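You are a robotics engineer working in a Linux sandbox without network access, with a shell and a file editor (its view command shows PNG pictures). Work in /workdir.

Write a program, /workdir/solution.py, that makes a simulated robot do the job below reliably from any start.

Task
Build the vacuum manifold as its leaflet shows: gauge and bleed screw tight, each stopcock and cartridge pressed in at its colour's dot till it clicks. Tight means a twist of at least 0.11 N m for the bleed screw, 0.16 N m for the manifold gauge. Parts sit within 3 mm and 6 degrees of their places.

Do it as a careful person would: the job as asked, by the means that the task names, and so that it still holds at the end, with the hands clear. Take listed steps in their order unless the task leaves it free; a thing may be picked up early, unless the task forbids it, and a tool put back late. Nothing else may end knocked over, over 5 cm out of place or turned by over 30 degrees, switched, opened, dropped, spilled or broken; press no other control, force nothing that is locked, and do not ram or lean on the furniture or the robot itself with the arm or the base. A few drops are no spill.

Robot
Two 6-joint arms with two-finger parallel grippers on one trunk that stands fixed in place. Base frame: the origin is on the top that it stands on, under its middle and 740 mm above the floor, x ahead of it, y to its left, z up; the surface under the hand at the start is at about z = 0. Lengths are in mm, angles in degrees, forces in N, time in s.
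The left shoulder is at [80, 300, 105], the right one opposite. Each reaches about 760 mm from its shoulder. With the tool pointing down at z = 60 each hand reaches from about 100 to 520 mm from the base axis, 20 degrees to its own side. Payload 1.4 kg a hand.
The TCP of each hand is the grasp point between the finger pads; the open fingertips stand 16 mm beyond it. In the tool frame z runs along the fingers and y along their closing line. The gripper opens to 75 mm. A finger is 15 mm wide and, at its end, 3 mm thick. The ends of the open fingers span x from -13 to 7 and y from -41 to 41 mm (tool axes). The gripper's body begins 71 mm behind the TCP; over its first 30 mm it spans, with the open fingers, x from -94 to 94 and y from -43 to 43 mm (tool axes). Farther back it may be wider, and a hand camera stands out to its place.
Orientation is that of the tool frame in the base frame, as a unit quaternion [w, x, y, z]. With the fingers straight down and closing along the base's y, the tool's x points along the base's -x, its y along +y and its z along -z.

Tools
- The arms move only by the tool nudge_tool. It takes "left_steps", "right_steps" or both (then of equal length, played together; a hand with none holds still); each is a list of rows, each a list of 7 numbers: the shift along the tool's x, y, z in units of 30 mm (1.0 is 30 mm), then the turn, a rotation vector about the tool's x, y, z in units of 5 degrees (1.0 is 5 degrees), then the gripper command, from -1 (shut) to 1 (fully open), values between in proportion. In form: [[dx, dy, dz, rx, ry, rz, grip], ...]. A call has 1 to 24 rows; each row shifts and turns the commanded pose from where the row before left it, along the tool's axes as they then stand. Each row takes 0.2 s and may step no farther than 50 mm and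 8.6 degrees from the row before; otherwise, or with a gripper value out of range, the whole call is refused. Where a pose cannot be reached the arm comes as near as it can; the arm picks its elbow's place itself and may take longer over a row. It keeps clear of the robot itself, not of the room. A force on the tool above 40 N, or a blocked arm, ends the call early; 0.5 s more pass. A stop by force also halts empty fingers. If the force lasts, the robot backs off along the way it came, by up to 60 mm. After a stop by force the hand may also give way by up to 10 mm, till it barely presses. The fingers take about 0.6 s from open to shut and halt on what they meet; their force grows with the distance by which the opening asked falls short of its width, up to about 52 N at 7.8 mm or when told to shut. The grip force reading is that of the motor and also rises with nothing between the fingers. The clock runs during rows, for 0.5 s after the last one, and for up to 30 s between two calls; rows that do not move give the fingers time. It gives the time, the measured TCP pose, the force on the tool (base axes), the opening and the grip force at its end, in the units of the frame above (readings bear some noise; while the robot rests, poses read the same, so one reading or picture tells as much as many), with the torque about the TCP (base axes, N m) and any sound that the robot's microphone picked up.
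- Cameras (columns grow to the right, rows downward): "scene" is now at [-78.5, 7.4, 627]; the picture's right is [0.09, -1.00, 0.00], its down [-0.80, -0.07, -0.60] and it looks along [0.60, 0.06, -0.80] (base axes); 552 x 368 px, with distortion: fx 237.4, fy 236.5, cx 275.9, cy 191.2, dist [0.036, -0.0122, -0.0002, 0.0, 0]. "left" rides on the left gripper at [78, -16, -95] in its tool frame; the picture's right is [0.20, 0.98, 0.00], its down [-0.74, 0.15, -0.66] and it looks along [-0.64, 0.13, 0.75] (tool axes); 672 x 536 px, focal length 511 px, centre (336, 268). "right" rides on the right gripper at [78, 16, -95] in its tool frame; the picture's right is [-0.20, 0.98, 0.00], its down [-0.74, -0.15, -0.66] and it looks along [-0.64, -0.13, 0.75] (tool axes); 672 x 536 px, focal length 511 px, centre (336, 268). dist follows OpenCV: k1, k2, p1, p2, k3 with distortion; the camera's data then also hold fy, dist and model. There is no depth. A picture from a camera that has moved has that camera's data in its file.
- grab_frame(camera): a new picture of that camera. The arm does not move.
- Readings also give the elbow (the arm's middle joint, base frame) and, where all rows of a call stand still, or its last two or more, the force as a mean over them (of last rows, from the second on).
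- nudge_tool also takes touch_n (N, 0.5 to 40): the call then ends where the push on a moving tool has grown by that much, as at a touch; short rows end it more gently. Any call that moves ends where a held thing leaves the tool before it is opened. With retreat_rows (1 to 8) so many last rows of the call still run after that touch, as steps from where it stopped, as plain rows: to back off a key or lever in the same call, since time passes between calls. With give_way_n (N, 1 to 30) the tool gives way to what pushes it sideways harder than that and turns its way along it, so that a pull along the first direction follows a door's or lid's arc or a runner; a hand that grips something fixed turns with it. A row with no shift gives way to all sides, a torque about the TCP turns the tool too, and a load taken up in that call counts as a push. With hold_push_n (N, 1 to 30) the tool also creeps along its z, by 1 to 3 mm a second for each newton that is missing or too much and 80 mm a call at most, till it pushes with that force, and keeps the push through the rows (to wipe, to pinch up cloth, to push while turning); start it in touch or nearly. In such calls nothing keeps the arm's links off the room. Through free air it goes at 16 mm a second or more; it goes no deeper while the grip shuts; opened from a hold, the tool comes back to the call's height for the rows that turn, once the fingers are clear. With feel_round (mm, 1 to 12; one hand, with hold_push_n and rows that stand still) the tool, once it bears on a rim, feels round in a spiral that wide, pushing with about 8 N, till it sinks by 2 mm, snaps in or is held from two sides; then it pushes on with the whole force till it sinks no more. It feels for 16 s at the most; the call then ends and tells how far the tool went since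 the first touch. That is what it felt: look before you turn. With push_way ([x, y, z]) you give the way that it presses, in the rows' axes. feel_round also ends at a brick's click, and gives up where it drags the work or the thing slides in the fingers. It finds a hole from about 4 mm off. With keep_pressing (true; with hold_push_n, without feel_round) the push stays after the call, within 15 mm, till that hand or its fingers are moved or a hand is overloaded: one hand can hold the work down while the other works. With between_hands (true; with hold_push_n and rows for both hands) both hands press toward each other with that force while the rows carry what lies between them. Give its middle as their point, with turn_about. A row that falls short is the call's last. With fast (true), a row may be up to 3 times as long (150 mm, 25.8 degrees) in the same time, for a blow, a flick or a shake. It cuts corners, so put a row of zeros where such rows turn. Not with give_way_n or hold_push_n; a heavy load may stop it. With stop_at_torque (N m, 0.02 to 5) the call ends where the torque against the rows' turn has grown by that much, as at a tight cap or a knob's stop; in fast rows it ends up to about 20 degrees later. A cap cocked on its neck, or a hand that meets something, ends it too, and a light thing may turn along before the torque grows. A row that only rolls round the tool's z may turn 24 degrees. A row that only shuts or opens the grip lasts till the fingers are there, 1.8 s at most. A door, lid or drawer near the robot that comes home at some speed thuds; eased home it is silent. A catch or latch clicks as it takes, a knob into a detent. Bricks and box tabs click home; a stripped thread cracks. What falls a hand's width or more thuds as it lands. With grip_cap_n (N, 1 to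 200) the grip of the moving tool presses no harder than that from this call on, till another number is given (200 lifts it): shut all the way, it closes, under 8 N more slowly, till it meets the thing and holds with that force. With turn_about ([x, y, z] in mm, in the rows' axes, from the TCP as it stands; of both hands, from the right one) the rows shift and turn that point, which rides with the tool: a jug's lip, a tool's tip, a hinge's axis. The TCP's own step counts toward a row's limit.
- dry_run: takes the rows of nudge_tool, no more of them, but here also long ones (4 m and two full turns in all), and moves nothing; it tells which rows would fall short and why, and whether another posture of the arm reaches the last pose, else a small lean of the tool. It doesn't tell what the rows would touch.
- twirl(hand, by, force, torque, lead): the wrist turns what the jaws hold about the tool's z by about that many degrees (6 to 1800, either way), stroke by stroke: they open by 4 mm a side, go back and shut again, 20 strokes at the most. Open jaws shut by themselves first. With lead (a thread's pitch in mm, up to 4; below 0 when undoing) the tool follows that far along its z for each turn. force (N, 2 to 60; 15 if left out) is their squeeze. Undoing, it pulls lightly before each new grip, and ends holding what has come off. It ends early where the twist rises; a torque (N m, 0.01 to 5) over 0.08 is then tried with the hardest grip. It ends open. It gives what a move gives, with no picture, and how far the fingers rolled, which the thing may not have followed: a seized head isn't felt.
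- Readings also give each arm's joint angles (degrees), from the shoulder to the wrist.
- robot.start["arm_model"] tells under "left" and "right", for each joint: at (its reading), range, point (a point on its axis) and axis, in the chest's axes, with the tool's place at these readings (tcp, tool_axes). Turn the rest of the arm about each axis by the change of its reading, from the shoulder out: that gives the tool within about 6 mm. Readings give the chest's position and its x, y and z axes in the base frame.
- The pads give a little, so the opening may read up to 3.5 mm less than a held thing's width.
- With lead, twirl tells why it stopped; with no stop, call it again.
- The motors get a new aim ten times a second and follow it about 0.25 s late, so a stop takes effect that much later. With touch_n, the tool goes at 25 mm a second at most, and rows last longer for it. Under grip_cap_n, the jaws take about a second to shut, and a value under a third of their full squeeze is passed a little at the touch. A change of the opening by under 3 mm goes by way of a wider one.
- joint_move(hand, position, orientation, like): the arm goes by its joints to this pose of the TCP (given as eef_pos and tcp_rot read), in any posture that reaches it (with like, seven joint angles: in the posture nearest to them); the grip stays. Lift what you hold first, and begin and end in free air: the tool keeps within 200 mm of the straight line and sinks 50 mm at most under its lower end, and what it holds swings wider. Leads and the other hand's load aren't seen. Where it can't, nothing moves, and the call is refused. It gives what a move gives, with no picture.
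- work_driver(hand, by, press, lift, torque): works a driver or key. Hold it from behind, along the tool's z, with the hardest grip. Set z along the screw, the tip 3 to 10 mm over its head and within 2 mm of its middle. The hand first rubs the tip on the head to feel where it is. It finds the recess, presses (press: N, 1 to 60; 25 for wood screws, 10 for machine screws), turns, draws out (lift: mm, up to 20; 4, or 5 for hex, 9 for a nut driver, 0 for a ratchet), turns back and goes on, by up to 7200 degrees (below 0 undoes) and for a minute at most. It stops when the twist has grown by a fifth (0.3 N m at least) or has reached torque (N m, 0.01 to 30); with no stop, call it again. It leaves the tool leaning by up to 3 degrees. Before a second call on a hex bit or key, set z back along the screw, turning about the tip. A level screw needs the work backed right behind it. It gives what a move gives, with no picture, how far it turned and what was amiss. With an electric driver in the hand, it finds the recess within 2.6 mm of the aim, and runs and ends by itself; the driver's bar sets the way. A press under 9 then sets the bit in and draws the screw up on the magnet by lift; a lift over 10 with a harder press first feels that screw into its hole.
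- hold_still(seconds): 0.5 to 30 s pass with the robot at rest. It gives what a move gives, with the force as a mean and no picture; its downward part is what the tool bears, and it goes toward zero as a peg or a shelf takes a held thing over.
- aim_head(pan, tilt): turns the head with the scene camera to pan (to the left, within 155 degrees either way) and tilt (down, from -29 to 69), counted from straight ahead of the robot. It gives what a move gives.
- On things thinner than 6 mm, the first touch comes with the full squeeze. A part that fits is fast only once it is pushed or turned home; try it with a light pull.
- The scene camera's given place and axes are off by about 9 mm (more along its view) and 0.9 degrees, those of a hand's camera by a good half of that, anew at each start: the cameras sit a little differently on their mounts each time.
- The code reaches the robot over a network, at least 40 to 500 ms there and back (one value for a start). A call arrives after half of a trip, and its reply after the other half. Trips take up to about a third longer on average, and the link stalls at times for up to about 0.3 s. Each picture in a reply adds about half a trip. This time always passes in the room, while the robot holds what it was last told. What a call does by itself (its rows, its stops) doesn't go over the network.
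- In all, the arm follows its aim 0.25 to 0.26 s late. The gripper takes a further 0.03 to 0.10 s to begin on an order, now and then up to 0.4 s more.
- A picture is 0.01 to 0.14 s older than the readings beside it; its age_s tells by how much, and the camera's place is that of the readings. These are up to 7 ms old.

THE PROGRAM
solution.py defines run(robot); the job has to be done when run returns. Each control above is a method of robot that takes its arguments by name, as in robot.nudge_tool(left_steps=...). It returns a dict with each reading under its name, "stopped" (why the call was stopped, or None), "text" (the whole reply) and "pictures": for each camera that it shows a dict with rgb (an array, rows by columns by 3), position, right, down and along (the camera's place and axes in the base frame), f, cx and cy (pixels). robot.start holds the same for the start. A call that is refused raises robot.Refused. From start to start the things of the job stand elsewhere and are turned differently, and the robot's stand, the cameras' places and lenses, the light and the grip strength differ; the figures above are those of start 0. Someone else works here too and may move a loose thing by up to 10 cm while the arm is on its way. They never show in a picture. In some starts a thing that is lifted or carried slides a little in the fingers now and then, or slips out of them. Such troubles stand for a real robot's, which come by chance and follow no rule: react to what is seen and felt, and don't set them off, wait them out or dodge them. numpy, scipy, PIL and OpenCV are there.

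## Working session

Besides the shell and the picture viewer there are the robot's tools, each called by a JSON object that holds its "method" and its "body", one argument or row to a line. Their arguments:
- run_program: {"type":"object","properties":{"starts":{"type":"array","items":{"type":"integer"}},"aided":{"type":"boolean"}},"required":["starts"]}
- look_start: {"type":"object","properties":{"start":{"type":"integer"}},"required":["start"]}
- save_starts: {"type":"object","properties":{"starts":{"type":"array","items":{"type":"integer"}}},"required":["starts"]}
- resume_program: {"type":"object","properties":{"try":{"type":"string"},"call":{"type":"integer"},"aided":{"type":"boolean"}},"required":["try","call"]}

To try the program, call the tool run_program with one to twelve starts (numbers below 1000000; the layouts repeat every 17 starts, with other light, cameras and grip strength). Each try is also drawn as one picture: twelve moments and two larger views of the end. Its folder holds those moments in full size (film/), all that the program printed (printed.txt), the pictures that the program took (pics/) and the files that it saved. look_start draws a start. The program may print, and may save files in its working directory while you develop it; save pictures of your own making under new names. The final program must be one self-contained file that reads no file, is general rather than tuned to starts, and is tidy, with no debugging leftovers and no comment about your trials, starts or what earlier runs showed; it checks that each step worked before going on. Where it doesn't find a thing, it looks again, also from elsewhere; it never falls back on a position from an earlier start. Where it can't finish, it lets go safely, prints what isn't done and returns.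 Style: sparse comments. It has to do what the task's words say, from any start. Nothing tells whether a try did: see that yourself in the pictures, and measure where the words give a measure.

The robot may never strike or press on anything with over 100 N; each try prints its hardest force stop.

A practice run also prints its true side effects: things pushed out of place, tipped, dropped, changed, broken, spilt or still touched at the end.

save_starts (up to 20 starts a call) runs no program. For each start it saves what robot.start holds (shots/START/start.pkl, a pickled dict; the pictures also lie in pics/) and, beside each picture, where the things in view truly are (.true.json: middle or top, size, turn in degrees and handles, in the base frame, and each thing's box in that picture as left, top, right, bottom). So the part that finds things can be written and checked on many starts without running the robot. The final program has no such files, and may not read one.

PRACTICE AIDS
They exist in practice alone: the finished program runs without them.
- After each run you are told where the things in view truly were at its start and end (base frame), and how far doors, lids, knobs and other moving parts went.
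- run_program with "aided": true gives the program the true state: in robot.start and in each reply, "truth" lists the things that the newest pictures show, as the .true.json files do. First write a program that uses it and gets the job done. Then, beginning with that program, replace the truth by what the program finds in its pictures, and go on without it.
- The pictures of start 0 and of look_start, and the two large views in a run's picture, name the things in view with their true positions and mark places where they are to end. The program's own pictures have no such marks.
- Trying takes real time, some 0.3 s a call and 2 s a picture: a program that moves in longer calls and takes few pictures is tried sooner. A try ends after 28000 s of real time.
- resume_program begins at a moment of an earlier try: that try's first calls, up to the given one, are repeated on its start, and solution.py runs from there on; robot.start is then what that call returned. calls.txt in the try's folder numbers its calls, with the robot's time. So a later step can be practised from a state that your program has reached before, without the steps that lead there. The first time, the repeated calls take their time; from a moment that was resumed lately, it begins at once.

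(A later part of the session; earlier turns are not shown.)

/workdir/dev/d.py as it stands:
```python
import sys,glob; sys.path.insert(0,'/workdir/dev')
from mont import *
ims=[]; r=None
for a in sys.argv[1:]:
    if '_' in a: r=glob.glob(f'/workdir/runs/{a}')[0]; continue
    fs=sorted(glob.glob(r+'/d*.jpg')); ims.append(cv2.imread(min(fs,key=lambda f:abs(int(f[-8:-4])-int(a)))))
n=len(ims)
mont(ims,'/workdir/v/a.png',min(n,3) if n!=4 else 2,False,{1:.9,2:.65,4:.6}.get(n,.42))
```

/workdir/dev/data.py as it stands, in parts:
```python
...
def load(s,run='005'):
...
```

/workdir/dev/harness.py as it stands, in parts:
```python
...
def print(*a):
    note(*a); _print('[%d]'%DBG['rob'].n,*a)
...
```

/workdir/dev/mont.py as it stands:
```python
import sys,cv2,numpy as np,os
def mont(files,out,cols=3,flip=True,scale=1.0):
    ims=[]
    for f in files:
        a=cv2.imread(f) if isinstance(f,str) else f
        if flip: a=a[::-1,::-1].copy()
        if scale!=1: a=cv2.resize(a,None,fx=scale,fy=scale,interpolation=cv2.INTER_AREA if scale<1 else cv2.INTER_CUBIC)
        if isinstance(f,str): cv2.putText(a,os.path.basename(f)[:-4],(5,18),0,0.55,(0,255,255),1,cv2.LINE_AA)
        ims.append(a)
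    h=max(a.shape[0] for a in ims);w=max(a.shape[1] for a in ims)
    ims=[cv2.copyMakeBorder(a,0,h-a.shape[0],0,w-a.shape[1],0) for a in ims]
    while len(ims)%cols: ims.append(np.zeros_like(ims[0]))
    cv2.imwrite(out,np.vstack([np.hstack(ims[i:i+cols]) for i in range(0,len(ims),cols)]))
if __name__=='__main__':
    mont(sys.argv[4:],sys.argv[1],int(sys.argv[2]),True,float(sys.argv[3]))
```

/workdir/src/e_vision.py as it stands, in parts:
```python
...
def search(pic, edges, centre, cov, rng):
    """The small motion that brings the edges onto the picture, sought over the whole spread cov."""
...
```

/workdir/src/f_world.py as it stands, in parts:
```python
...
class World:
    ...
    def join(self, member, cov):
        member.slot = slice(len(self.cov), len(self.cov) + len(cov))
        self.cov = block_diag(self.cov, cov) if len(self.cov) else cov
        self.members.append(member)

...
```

```bash
cd /workdir; for s in 100:yellow 104:red; do echo "### $s"; sed -n "/== ${s#*:} stopcock/,/left at/p" runs/024_start${s%:*}/notes.txt | cut -c1-170; done; for f in runs/024*/notes.txt runs/022*/notes.txt; do echo $f $(grep -o "heard: .*" $f | sort | uniq -c | tr '\n' ' '); done | cut -c6-120
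```

```text
### 100:yellow
== yellow stopcock call 440 2285s cpu 182
  [441] plan right cost 50 [-1.1 -7.5 42.9] [ 0.1  0.7 -0.7] False
  [441] route 91 -2.7
  [448] before grip [-0.9  0.4  0.1  0.1  0.1 -0.2]
  [451] in hand [ 0.1  0.9 -0.3  0.5 -0.1 -1.1] 12.5
  [453] route 145 -7.9
  [459] hover [ 0.7 -1.4 24.3 -0.8  0.   0.2] [0.3, 1.5, -0.2] False
  [461] hover [ 0.8 -1.5 24.6 -0.9  0.4  0.2] [-0.1, 2.1, 1.9] False
  [463] hover [ 0.1 -1.4 18.4 -1.2 -0.3  0. ] [0.6, -0.3, -0.6] False
  [464] down [-0.5 -0.7 18.3  0.5 -0.4 -0. ] [0.3, 2.5, 0.2] False
  [466] <nudge_tool> heard: snap
  [466] pressed 13 [-0.6 -4.1 -2.7 -1.  -0.1  0.4] [1.4, -0.4, 10.6] True
  [467] <nudge_tool> heard: pop
  [470] left at [-0.3 -0.5 -0.  -0.2 -0.1 -3.3] True
### 104:red
== red stopcock call 414 2221s cpu 181
  [415] plan right cost 34 [ 1.  -7.  43.8] [-0.1  0.6 -0.8] False
  [424] before grip [-0.7  1.1  2.8  0.3  0.6 -0. ]
  [427] in hand [-0.2  1.8  2.9  1.3 -0.1  0.7] 12.4
  [433] hover [ 0.6 -0.3 24.6 -0.6  0.5 -0.4] [0.4, -0.5, 1.1] False
  [434] down [-0.4 -0.4 19.7  0.7 -0.3  0.1] [-0.5, -0.6, 0.0] False
  [435] pressed 3.5 [ 1.6 -3.1 11.  -0.5 -1.1  0.1] [0.1, -1.0, -0.4] False
  [436] <nudge_tool> heard: snap
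  [437] <nudge_tool> heard: pop
  [440] left at [ 0.  -0.7  0.5 -0.   0.   0.8] True
024_start100/notes.txt 1 heard: pop 8 heard: snap
024_start101/notes.txt 8 heard: snap
024_start102/notes.txt 8 heard: snap
024_start103/notes.txt
024_start104/notes.txt 2 heard: pop 9 heard: snap
024_start105/notes.txt 8 heard: snap
024_start106/notes.txt 1 heard: thud
024_start107/notes.txt 8 heard: snap
024_start108/notes.txt
024_start109/notes.txt 8 heard: snap
024_start110/notes.txt 8 heard: snap
024_start111/notes.txt 8 heard: snap
022_start36/notes.txt 8 heard: snap
022_start62/notes.txt 8 heard: snap
022_start68/notes.txt
022_start69/notes.txt 8 heard: snap
022_start71/notes.txt 8 heard: snap
022_start72/notes.txt 8 heard: snap
022_start73/notes.txt 8 heard: snap
022_start74/notes.txt 8 heard: snap
022_start76/notes.txt 8 heard: snap
022_start77/notes.txt 8 heard: snap
```

```bash
cd /workdir; cat > dev/seq.py <<'E'
import glob,re,sys,numpy as np
kind=sys.argv[1]
for f in sorted(glob.glob('runs/'+sys.argv[2]+'/notes.txt')):
    cur=None; out=[]
    for l in list(open(f))+['== end call']:
        if l.startswith('=='):
            if out: print(f[5:8],f[14:-10],cur[:3],' '.join(out)[:170])
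            cur=l[3:].split(' call')[0]; out=[]
        if cur and kind in cur:
            m=re.search(r'\] (hover|down|pressed [\d.]+|left at) \[([^\]]*)\]',l)
            if m:
                v=list(map(float,m[2].split())); out.append('%s(%.1f|%.1f)'%(m[1][0]+m[1][8:],np.hypot(*v[:2]),v[2]))
            m=re.search(r'heard: (.*)',l)
            if m: out.append(m[1].upper())
E
python dev/seq.py screw '02[24]*'; python dev/seq.py gauge '02[24]*'
```

```text
022 36 scr h(2.1|4.2) h(0.8|4.9) d(0.6|1.0) p4(0.4|0.6) l(0.2|0.4) l(0.4|0.6)
022 62 scr h(1.0|6.7) h(0.6|6.7) d(0.6|1.8) p4(0.9|1.4) l(0.3|0.4) l(0.2|0.4)
022 68 scr h(1.0|6.6) h(0.6|3.3) d(0.5|1.7) p4(0.8|0.3) l(0.1|0.6) l(0.4|-0.2)
022 69 scr h(1.4|7.4) h(0.7|2.8) d(0.8|2.1) p3.5(0.6|1.3) p4(0.7|1.1) l(0.0|0.8) l(0.2|0.1)
022 71 scr h(1.5|6.3) h(1.3|5.1) h(0.6|5.7) d(0.1|1.1) p4(0.3|0.7) l(0.2|0.5) l(0.5|0.3)
022 72 scr h(1.3|4.2) h(1.5|3.5) h(0.7|5.0) d(1.1|1.4) p4(1.3|0.8) l(0.1|0.7) l(0.3|-0.2)
022 73 scr h(0.8|5.3) h(1.0|5.5) h(0.5|5.4) d(0.6|1.3) p4(0.2|0.8) l(0.2|0.4) l(0.2|0.3)
022 74 scr h(0.4|3.0) d(0.4|1.5) p4(0.4|1.0) l(0.2|0.6) l(0.6|-0.0)
022 76 scr h(1.3|4.8) h(0.7|3.9) d(0.5|1.9) p3.5(0.8|1.2) p4(0.9|1.2) l(0.3|0.6) l(0.9|0.4)
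022 77 scr h(1.1|4.8) h(1.0|2.9) h(0.6|2.0) d(1.6|2.2) p3.5(1.7|1.0) p4(1.5|0.8) l(0.4|0.8) l(0.5|0.1)
024 100 scr h(0.4|7.5) d(0.7|1.3) p4(0.4|0.6) l(0.3|0.4) l(0.1|0.8)
024 101 scr h(1.4|6.9) h(2.1|4.0) h(0.4|4.0) d(0.1|1.2) p4(0.4|0.2) l(0.4|0.2) l(0.4|0.4)
024 102 scr h(1.0|7.1) h(0.6|4.1) d(0.7|1.8) p4(1.0|0.9) l(0.1|0.7) l(0.5|-0.2)
024 103 scr h(1.3|4.3) h(0.8|2.6) d(1.3|1.9) p3.5(2.1|0.8) h(1.5|2.3) d(1.1|2.7) p3.5(1.5|1.4) h(1.9|2.8) h(4.1|7.6) h(3.5|7.2) h(3.5|7.1) d(1.7|6.8) p3.5(1.2|6.6) p4(1.3|2.2) l(0.1|
024 104 scr h(0.8|3.6) h(0.4|4.7) d(0.2|1.1) p4(0.2|0.6) l(0.3|0.2) l(0.3|0.7)
024 105 scr h(0.3|2.6) d(0.6|1.2) p4(0.5|0.3) l(0.4|0.2) l(0.1|0.3)
024 107 scr h(1.6|5.8) h(1.7|3.7) h(1.5|3.7) h(1.6|5.0) d(1.1|1.4) p4(0.9|0.7) l(0.3|0.5) l(0.1|0.2)
024 108 scr h(0.1|6.2) d(0.4|2.0) p3.5(0.6|1.6) h(0.6|1.6) d(0.5|4.4) p3.5(0.3|4.3) h(0.6|1.6) d(1.6|3.9) p3.5(1.7|3.8) p4(0.8|3.8) h(1.9|1.7) d(0.8|2.8) p3.5(1.2|2.7) p4(0.2|3.0) h(
024 109 scr h(0.6|6.0) d(0.8|2.2) p3.5(0.3|1.5) h(1.5|2.4) d(1.3|3.0) p3.5(2.3|0.9) h(1.8|2.7) h(1.6|3.7) h(1.7|2.9) h(2.0|3.1) d(2.2|2.1) p3.5(2.4|1.5) h(2.1|1.8) d(1.6|3.9) p3.5(1.
024 110 scr h(0.1|6.4) d(0.1|2.2) p3.5(0.4|1.4) h(2.3|3.3) h(2.0|4.1) h(2.2|4.1) h(2.6|4.2) d(2.4|2.3) p3.5(2.6|2.0) h(1.6|3.0) h(1.7|3.6) h(1.6|8.7) h(3.6|8.1) d(3.6|6.3) p3.5(3.2|6
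024 111 scr h(0.4|7.0) d(0.4|1.9) p3.5(0.4|1.1) p4(0.5|1.8) l(0.2|0.6) l(0.1|-0.0)
022 36 gau h(0.4|8.4) d(0.0|2.2) p4(0.7|-0.5) l(0.2|0.1) l(0.0|-0.1)
022 62 gau h(0.6|7.4) d(1.7|0.5) p4(1.4|-0.2) l(0.4|0.0) l(0.4|0.0)
022 68 gau h(2.1|-1.4) h(2.7|6.4) h(4.9|7.0) h(3.5|6.5) d(1.7|5.9) p3.5(2.2|5.2) h(2.0|-0.9) h(4.4|7.0) h(3.4|7.2) h(5.1|6.7) d(1.4|6.0) p3.5(2.5|5.6) h(2.2|-0.8) h(3.5|6.9) h(5.0|7
022 69 gau h(0.4|6.7) d(0.6|1.3) p4(0.5|-0.9) l(0.1|0.1) l(0.2|0.2)
022 71 gau h(2.0|6.3) h(0.4|5.8) d(0.9|0.7) p4(0.9|-0.6) l(0.2|-0.1) l(0.4|-0.1)
022 72 gau h(2.2|3.4) h(0.4|4.0) d(0.8|1.3) p4(0.9|0.1) l(0.7|0.1) l(0.6|-0.1)
022 73 gau h(0.2|7.5) d(0.8|0.1) p4(1.1|-0.7) l(0.4|0.0) l(0.2|-0.0)
022 74 gau h(0.7|8.8) h(2.0|4.0) h(1.5|7.0) h(2.3|7.7) d(1.9|0.8) p4(1.3|-0.0) l(0.4|0.2) l(0.4|0.4)
022 76 gau h(1.0|3.6) h(1.8|3.8) h(1.3|3.7) h(1.2|3.6) d(0.2|1.4) p4(0.3|-0.1) l(0.3|0.2) l(0.6|0.7)
022 77 gau h(2.9|4.3) h(1.0|3.7) h(1.4|8.5) h(1.5|3.8) d(1.0|0.7) p4(0.9|-0.8) l(0.2|0.2) l(0.2|0.1)
024 100 gau h(0.8|6.5) h(2.0|4.9) h(1.3|6.5) h(1.6|6.1) d(0.1|0.9) p4(0.4|-0.3) l(0.2|0.1) l(0.1|0.1)
024 101 gau h(0.6|7.1) d(1.8|0.7) p4(1.0|-0.7) l(0.2|0.2) l(0.3|0.2)
024 102 gau h(1.1|6.1) h(1.4|3.8) h(1.5|3.2) d(0.7|1.3) p4(0.7|-0.6) l(0.9|0.0) l(0.4|-0.1)
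024 104 gau h(1.0|8.5) h(2.0|5.3) h(1.2|5.1) h(1.7|6.6) d(0.7|0.5) p4(0.1|-0.3) l(0.4|0.0) l(0.1|-0.2)
024 105 gau h(0.4|8.1) d(0.7|1.7) p4(0.1|-0.3) l(0.4|0.2) l(0.1|0.3)
024 107 gau h(1.0|6.7) h(1.3|5.6) h(1.4|5.3) h(1.7|5.9) d(0.5|1.3) p4(0.8|-0.3) l(0.3|0.1) l(0.2|-0.2)
024 109 gau h(1.2|6.5) h(1.6|6.5) h(2.5|4.3) h(1.4|4.5) d(1.0|0.6) p4(1.5|-0.4) l(0.8|0.1) l(0.1|0.2)
024 110 gau h(2.4|6.2) h(1.7|5.3) h(1.7|6.1) h(1.6|5.5) d(0.4|2.0) p4(1.4|-0.0) l(0.4|-0.3) l(0.1|-0.1)
024 111 gau h(2.4|5.8) h(1.8|4.2) h(0.8|7.9) d(1.3|0.3) p4(1.1|-0.8) l(0.2|0.2) l(0.2|-0.2)
```

```bash
cd /workdir; cat > dev/aims.py <<'E'
import sys,pickle,glob,numpy as np
np.set_printoptions(precision=2,suppress=True,linewidth=220)
r=glob.glob('/workdir/runs/'+sys.argv[1])[0]; a,b=int(sys.argv[2]),int(sys.argv[3])
log,A,_=pickle.load(open(r+'/log.pkl','rb'))
L={n:(name,k,rep) for n,name,k,rep in log}
for n,side,aim,q,ft,held,p,R,hp,hR in A:
    if a<=n<=b and L[n][0]=='nudge_tool':
        rep=L[n][2]
        print(n,len(L[n][1][side+'_steps']),'aim-q',aim-q,'p',p.round(1),'F',ft[:3].round(1),'T',ft[3:],'w',rep[side+'_gripper_width'],[l for l in rep['text'].split('\n') if l.startswith('heard')])
E
python dev/aims.py 024_start100 463 469; python dev/aims.py 024_start104 433 439; grep -n "pop" -B6 -A4 runs/024_start104/notes.txt | tail -12 | cut -c1-150; python dev/seq.py stopcock '024*' | cut -c1-150
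```

```text
463 8 aim-q [ 0.29  0.28  0.2  -0.21  0.87  0.39] p [253.1  91.1 135.2] F [ 0.6 -0.3 -0.6] T [0.04 0.05 0.  ] w 12.5 []
464 10 aim-q [ 0.29 -0.99  1.   -0.82  1.04  0.38] p [252.6  91.8 134.9] F [0.3 2.5 0.2] T [-0.04  0.01 -0.02] w 12.5 []
465 11 aim-q [-0.42 -0.59  0.55 -0.53 -0.75 -0.34] p [253.6  90.4 118. ] F [0.  2.1 1.4] T [-0.01 -0.03 -0.02] w 12.5 []
466 5 aim-q [-0.13  3.73  1.96  1.51 -5.25  0.3 ] p [250.3  91.6 114.1] F [ 1.4 -0.4 10.6] T [ 0.05 -0.05  0.13] w 12.5 ['heard: snap']
467 2 aim-q [ 0.04 -0.11  0.6  -0.5  -0.78 -0.4 ] p [252.3  91.6 116.8] F [ 0.   0.3 -0.5] T [-0.01 -0.02 -0.01] w 12.5 ['heard: pop']
468 3 aim-q [ 0.08 -0.11  0.57 -0.43 -0.4  -0.28] p [251.6  91.8 116.2] F [ 0.2  0.3 -0.2] T [-0.02 -0.05  0.02] w 27.6 []
469 8 aim-q [-0.29  0.7  -0.72  0.5  -0.41 -0.35] p [251.3  91.6 145.8] F [-0.1 -1.4  0. ] T [0.03 0.01 0.  ] w 27.6 []
434 9 aim-q [ 0.29  0.6   0.9  -0.7   0.65 -0.34] p [254.2 118.8 140.2] F [-0.5 -0.6  0. ] T [-0.01  0.01 -0.04] w 12.3 []
435 5 aim-q [-0.11  0.43  0.16  1.06 -0.87 -0.24] p [252.4 117.5 131.6] F [ 0.1 -1.  -0.4] T [ 0.04 -0.05  0.  ] w 12.3 []
436 9 aim-q [-0.31 -1.17  1.55 -1.55  0.51 -0.36] p [254.4 117.8 121. ] F [-0.5  2.5  2.4] T [-0.04  0.17 -0.06] w 12.3 ['heard: snap']
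437 2 aim-q [-0.05  0.25 -0.53  0.5  -0.01  0.1 ] p [254.3 117.8 120.6] F [-0.5 -1.2  0.4] T [ 0.02  0.   -0.01] w 12.3 ['heard: pop']
438 3 aim-q [-0.05  0.24 -0.47  0.46 -0.01  0.12] p [254.3 117.9 120.8] F [ 0.6 -0.8 -0.9] T [ 0.   -0.02  0.  ] w 27.1 []
439 8 aim-q [-0.18  0.79 -0.9   0.62 -0.33 -0.3 ] p [254.5 117.2 150. ] F [-0.8 -1.5 -0.5] T [ 0.   -0.02  0.01] w 27.1 []
155-  [451] before grip [ 0.3 -0.   1.5  0.1  0.  -0.2]
156-  [454] in hand [-0.   1.   1.4  0.5  0.  -0.2] 12.6
157-  [454] route 70 -2.1
158-  [460] hover [-0.  -2.5 24.7  0.2  0.6  0. ] [0.2, -1.6, 1.0] False
159-  [462] hover [-0.4  0.2 24.8  0.8  0.7  0.1] [0.2, -1.7, 0.7] False
160-  [463] down [-0.2 -0.4 17.8 -0.9 -0.9 -0.1] [-0.3, -0.2, 0.4] False
161-  [464] <nudge_tool> heard: snap
162:  [465] <nudge_tool> heard: pop
163-  [466] <nudge_tool> heard: snap
164-  [468] left at [-0.1 -0.4  0.2 -0.5  0.   0.4] True
165-== green stopcock call 468 2414s cpu 202
166-  [469] plan right cost 24 [ 0.8 -5.5 45.5] [-0.   0.3 -0.9] False
024 100 red h(0.9|23.5) h(0.3|22.2) d(1.0|16.0) SNAP p13(2.6|-2.5) l(0.3|0.2)
024 100 yel h(1.6|24.3) h(1.7|24.6) h(1.4|18.4) d(0.9|18.3) SNAP p13(4.1|-2.7) POP l(0.6|-0.0)
024 100 gre h(0.7|23.4) h(0.5|22.7) d(0.9|18.3) SNAP l(0.1|0.2)
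024 100 blu h(0.4|23.7) d(0.6|17.1) SNAP p13(1.4|-2.2) l(0.1|0.1)
024 101 red h(0.2|22.6) d(0.5|20.2) p3.5(3.1|12.0) SNAP p13(4.6|-2.7) l(0.8|0.4)
024 101 yel h(0.6|22.3) d(0.5|17.0) SNAP p13(2.0|-2.0) l(0.1|0.0)
024 101 gre h(0.5|24.4) d(1.7|16.1) SNAP p13(2.5|-1.6) l(0.5|0.3)
024 101 blu h(1.2|23.3) h(0.8|22.5) d(1.0|18.9) p3.5(2.1|15.3) SNAP p13(2.8|-1.3) l(0.3|0.2)
024 102 red h(0.7|23.6) h(0.8|23.6) d(0.6|15.9) SNAP p13(1.3|-1.5) l(0.1|-0.2)
024 102 yel h(1.6|23.3) h(0.8|22.3) d(0.6|17.7) SNAP l(0.1|-0.2)
024 102 gre h(1.0|24.4) h(1.3|24.6) h(1.5|24.4) h(0.6|23.4) d(0.7|17.5) SNAP p13(1.7|-1.0) l(0.2|-0.2)
024 102 blu h(1.1|25.2) h(1.4|23.6) h(0.4|23.8) d(1.2|17.3) SNAP p13(2.1|-0.3) l(0.2|-0.1)
024 104 red h(0.7|24.6) d(0.6|19.7) p3.5(3.5|11.0) SNAP POP l(0.7|0.5)
024 104 yel h(2.5|24.7) h(0.4|24.8) d(0.4|17.8) SNAP POP SNAP l(0.4|0.2)
024 104 gre h(1.2|23.6) h(1.1|21.8) h(1.0|22.1) h(0.4|21.6) d(0.9|18.5) SNAP p13(1.4|-2.6) l(0.4|0.2)
024 104 blu h(0.7|23.9) h(0.6|24.2) d(0.5|18.5) SNAP p13(1.7|-2.8) l(0.3|0.2)
024 105 red h(0.8|24.6) h(0.9|20.4) h(0.4|22.4) d(1.1|14.6) SNAP p13(3.9|-3.3) l(0.5|0.3)
024 105 yel h(0.3|24.1) d(0.9|18.3) SNAP p13(2.3|-2.7) l(0.2|-0.0)
024 105 gre h(0.8|23.7) h(0.8|22.2) h(1.2|21.4) h(1.1|22.5) d(1.0|16.6) SNAP p13(2.5|-2.2) l(0.1|0.1)
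024 105 blu h(0.5|23.9) d(0.8|20.0) p3.5(2.1|14.7) SNAP p13(2.9|-1.6) l(0.2|0.2)
024 107 red h(1.0|24.9) h(0.9|20.7) h(0.4|21.2) d(1.1|20.1) p3.5(2.7|14.3) SNAP p13(4.5|-2.5) l(0.7|0.5)
024 107 yel h(1.4|24.5) h(1.9|21.4) h(1.4|20.8) h(0.5|21.8) d(1.2|16.4) SNAP p13(3.4|-2.0) l(0.5|0.3)
024 107 gre h(0.9|24.4) h(0.7|21.8) d(1.4|19.0) p3.5(2.8|12.8) SNAP l(0.6|0.4)
024 107 blu h(1.4|25.1) h(0.8|23.2) d(1.4|18.3) SNAP p13(2.7|-1.1) l(0.4|0.2)
024 109 red h(0.1|24.3) d(1.3|19.1) p3.5(2.8|12.4) SNAP p13(4.0|-2.2) l(0.6|0.3)
024 109 yel h(1.4|23.5) h(0.9|22.7) h(0.8|22.4) d(0.7|18.0) SNAP p13(2.1|-2.0) l(0.2|0.0)
024 109 gre h(0.7|24.7) d(1.2|18.8) p3.5(1.9|14.9) SNAP p13(2.0|-1.5) l(0.3|0.2)
024 109 blu h(0.8|23.7) h(1.1|20.3) h(0.7|22.8) d(0.8|18.0) SNAP p13(2.3|-1.1) l(0.4|0.3)
024 110 red h(1.3|24.2) h(1.3|20.9) h(1.0|20.4) d(0.9|15.0) SNAP p13(1.9|-3.4) l(0.0|-0.1)
024 110 yel h(0.4|24.7) d(0.8|17.4) SNAP p13(2.1|-2.9) l(0.1|0.0)
024 110 gre h(1.1|24.5) h(1.9|22.2) h(0.8|23.2) d(0.4|17.4) SNAP p13(0.5|-2.9) l(0.1|-0.2)
024 110 blu h(1.1|24.1) h(1.1|22.5) h(1.5|22.4) h(1.6|22.9) d(0.4|18.1) SNAP p13(0.8|-2.5) l(0.1|-0.0)
024 111 red h(0.5|26.6) d(1.2|19.7) p3.5(2.2|14.6) SNAP p13(3.8|-2.1) l(0.4|0.1)
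024 111 yel h(0.6|25.5) d(0.6|16.4) SNAP p13(2.4|-1.6) l(0.2|-0.0)
024 111 gre h(0.6|23.4) d(3.7|21.1) p3.5(3.1|20.9) h(1.3|27.0) h(1.1|21.1) h(1.4|22.0) h(0.6|22.6) d(1.0|21.4) p3.5(3.7|17.0) SNAP p13(4.1|-0.7) l(0.5
024 111 blu h(1.4|24.3) h(0.7|24.8) d(0.6|17.1) SNAP p13(2.2|-0.5) l(0.4|0.1)
```

```bash
cd /workdir; sed -n "/== lid/,\$p" runs/024_start106/notes.txt | grep -v "BAD\|route" | cut -c1-150 | head -24; python dev/aims.py 024_start106 218 223; python dev/seq.py cartridge '024*' | cut -c1-130; python dev/d.py 024_start106 230 240 250 524
```

```text
== lid call 206 1145s cpu 138
  [207] plan right cost 17 [ 4.1 -0.  25.5] [-0.1  0.  -1. ] False
  [218] before grip [-0.1  0.   0.7  0.1  0.  -0.1]
  [221] in hand [ 0.7  0.   2.6  0.2 -0.1 -0.1] 57.6
  [222] <nudge_tool> heard: thud
  [222] <nudge_tool> stopped in row 9 (right hand): the held thing left the tool; the commanded pose is now the measured one
  [222] the lid slipped out of the right hand; trying again
  [234] examined 0.63 0.32 [353.3 -32.7  53. ] 43.5 True
  [254] examined 0.63 0.20 [ 314.3 -263.3   95.7] 8.6 True
  [285] examined 0.81 0.12 [396.  294.3  19.8] 13.7 True
  [331] examined 0.61 0.65 [290.4 -54.    5.7] 2.2 False
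  [341] examined 0.85 0.09 [ 370.9 -287.5   75.9] 29.6 True
  [365] examined 0.89 0.31 [327.2  63.   86.1] 51.9 True
  [377] examined 0.75 0.24 [587.2 243.7  11.1] 5.2 True
  [428] examined 0.72 0.60 [336.6 -17.4  70.9] 44.5 True
  [441] examined 0.90 0.24 [335.6 102.4  61.4] 37.4 True
  [474] examined 0.96 0.16 [351.8 130.3  67.5] 31.4 True
  [522] the lid is nowhere to be seen
  [522] Traceback (most recent call last):
  File "solution.py", line 2216, in run
    job.do(step)
    ~~~~~~^^^^^^
  File "solution.py", line 2106, in do
    raise Trouble(f'the {step.part} could not be fitted')
218 6 aim-q [ 0.22 -0.85 -0.45  0.35  0.16 -0.5 ] p [413.  -12.4  26.2] F [-0.1 -1.  -0.6] T [0.   0.01 0.01] w 74.8 []
219 3 aim-q [ 0.23 -0.85  0.16 -0.23  0.16 -0.3 ] p [413.3 -12.2  28.8] F [ 0.6 -0.9  0.4] T [-0.02  0.02  0.01] w 57.6 []
220 7 aim-q [ 0.19 -0.18 -0.89  0.46  0.31 -0.3 ] p [413.  -12.1  52. ] F [-0.8 -1.1 -1.9] T [-0.01 -0.02 -0.02] w 57.6 []
222 12 aim-q [-0.45 -1.47  5.43  3.89 -5.38 -1.82] p [341.9 -41.3 155.6] F [-2.1 -2.5 -1.8] T [-0.03 -0.05  0.02] w 0.2 ['heard: thud']
223 17 aim-q [-0.52 -0.63  0.17  0.63 -0.11  0.02] p [ 309.9 -295.   213.5] F [ 1.3 -0.2  0.6] T [ 0.   -0.05  0.02] w 0.2 []
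024 100 red h(0.7|10.9) h(0.6|9.8) d(0.2|6.6) p3.5(0.6|5.0) SNAP p13(3.8|-3.5) l(0.3|-0.0)
024 100 yel h(0.3|9.7) d(0.5|7.1) SNAP p3.5(0.9|5.6) l(0.8|5.9)
024 100 gre h(0.6|13.0) d(0.2|6.4) p3.5(1.0|5.2) SNAP p13(2.1|-2.2) l(0.4|0.0)
024 100 blu h(0.4|10.3) d(0.1|7.4) p3.5(0.6|5.6) SNAP p13(2.1|-1.9) l(0.3|0.2)
024 101 red h(1.4|13.4) h(0.1|10.4) d(0.6|7.4) p3.5(1.1|5.8) SNAP p13(2.4|-3.2) l(0.1|-0.1)
024 101 yel h(0.3|10.2) d(0.6|6.6) p3.5(0.7|5.5) SNAP p13(2.5|-2.8) l(0.4|-0.0)
024 101 gre h(0.6|12.9) d(0.6|6.3) p3.5(0.4|5.2) SNAP p13(2.5|-2.7) l(0.3|-0.0)
024 101 blu h(1.1|11.2) h(0.7|10.2) d(0.5|7.1) p3.5(1.1|5.3) SNAP p13(3.3|-2.6) l(0.3|0.0)
024 102 red h(0.9|11.0) h(0.8|11.6) d(0.6|6.9) p3.5(0.9|5.7) SNAP p13(2.5|-2.2) l(0.2|-0.0)
024 102 yel h(0.6|8.4) d(0.4|7.5) p3.5(1.6|6.0) SNAP p13(2.6|-2.5) l(0.6|0.0)
024 102 gre h(1.1|11.0) h(0.7|9.9) d(0.5|7.1) p3.5(0.6|5.7) SNAP p13(1.2|-1.5) l(0.4|-0.1)
024 102 blu h(1.0|11.4) h(1.2|10.4) h(0.9|9.9) d(0.1|7.3) p3.5(0.3|5.9) SNAP p13(1.0|-1.5) l(0.4|0.0)
024 104 red h(0.5|12.4) d(0.9|7.0) SNAP p3.5(1.4|4.8) l(0.0|0.6)
024 104 yel h(1.1|11.4) h(0.4|10.2) d(0.1|6.5) p3.5(0.6|3.9) SNAP p13(3.2|-4.6) l(0.4|-0.1)
024 104 gre h(0.6|11.4) d(0.6|7.0) p3.5(0.1|5.5) SNAP p13(1.4|-1.8) l(0.2|-0.1)
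024 104 blu h(0.3|10.4) d(0.1|6.5) p3.5(0.9|4.9) SNAP p13(1.8|-2.4) l(0.5|0.1)
024 105 red h(0.6|11.8) d(1.5|6.3) p3.5(2.0|4.7) SNAP p13(3.5|-3.5) l(0.4|-0.3)
024 105 yel h(0.8|10.5) h(1.7|9.1) h(1.3|9.0) h(1.4|10.2) d(0.8|6.6) p3.5(1.2|4.1) SNAP p13(3.7|-4.3) l(0.4|-0.3)
024 105 gre h(0.8|10.5) h(1.2|11.1) h(2.2|9.3) h(0.8|8.9) d(0.7|7.5) p3.5(1.3|5.8) SNAP p13(2.2|-2.3) l(0.4|-0.1)
024 105 blu h(0.8|10.4) h(1.6|10.4) h(0.8|10.6) d(0.5|6.7) p3.5(0.9|5.6) SNAP p13(2.0|-2.3) l(0.2|-0.0)
024 107 red h(1.5|13.6) h(1.1|8.6) h(0.7|10.4) d(1.0|6.4) p3.5(1.4|4.5) SNAP p13(4.3|-4.3) l(0.3|-0.3)
024 107 yel h(1.0|10.1) h(0.6|8.8) d(0.5|7.2) p3.5(1.2|5.6) SNAP p13(3.6|-3.3) l(0.4|-0.1)
024 107 gre h(1.5|11.3) h(0.5|9.6) d(0.2|6.9) p3.5(0.9|5.5) SNAP p13(2.5|-2.4) l(0.2|-0.0)
024 107 blu h(1.0|11.7) h(0.6|10.3) d(0.2|7.3) p3.5(0.9|5.4) SNAP p13(3.0|-2.5) l(0.5|-0.0)
024 109 red h(0.1|11.2) d(0.5|7.3) p3.5(1.2|5.5) SNAP p13(3.4|-3.5) l(0.3|-0.2)
024 109 yel h(0.9|11.8) h(0.4|8.7) d(0.6|7.5) p3.5(1.1|4.8) SNAP p13(1.9|-2.6) l(0.5|0.1)
024 109 gre h(1.1|11.1) h(1.1|10.8) h(0.5|9.4) d(0.4|6.3) p3.5(1.2|5.0) SNAP p13(1.5|-2.0) l(0.6|0.2)
024 109 blu h(0.9|12.3) h(0.5|10.0) d(0.2|6.8) p3.5(0.7|5.5) SNAP p13(1.5|-1.8) l(0.6|0.4)
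024 110 red h(1.0|11.6) h(0.9|8.9) h(1.0|8.9) h(1.6|9.1) d(1.0|7.1) p3.5(1.6|4.8) SNAP p13(2.9|-2.9) l(0.2|-0.1)
024 110 yel h(0.5|11.4) d(0.2|7.0) p3.5(0.6|4.9) SNAP p13(2.1|-3.1) l(0.4|-0.1)
024 110 gre h(1.1|10.4) h(0.1|9.6) d(0.5|7.3) p3.5(0.4|5.6) SNAP p13(1.8|-2.7) l(0.3|0.0)
024 110 blu h(0.8|11.7) h(1.2|9.9) h(1.0|10.3) d(0.0|6.6) p3.5(0.5|5.0) SNAP p13(1.5|-2.7) l(0.5|-0.1)
024 111 red h(0.7|10.9) d(0.7|7.5) p3.5(0.2|5.7) SNAP p13(2.8|-2.9) l(0.3|0.0)
024 111 yel h(2.5|12.6) h(1.5|10.7) h(0.9|10.5) d(0.4|6.9) p3.5(1.2|5.0) SNAP p13(3.7|-3.7) l(0.5|-0.0)
024 111 gre h(0.4|10.4) d(0.3|7.3) p3.5(0.3|5.9) SNAP p13(1.1|-1.6) l(0.3|0.2)
024 111 blu h(1.1|10.5) h(1.1|10.9) h(0.7|11.5) d(0.8|7.0) p3.5(1.0|6.2) SNAP p13(1.9|-1.4) l(0.4|0.5)
```

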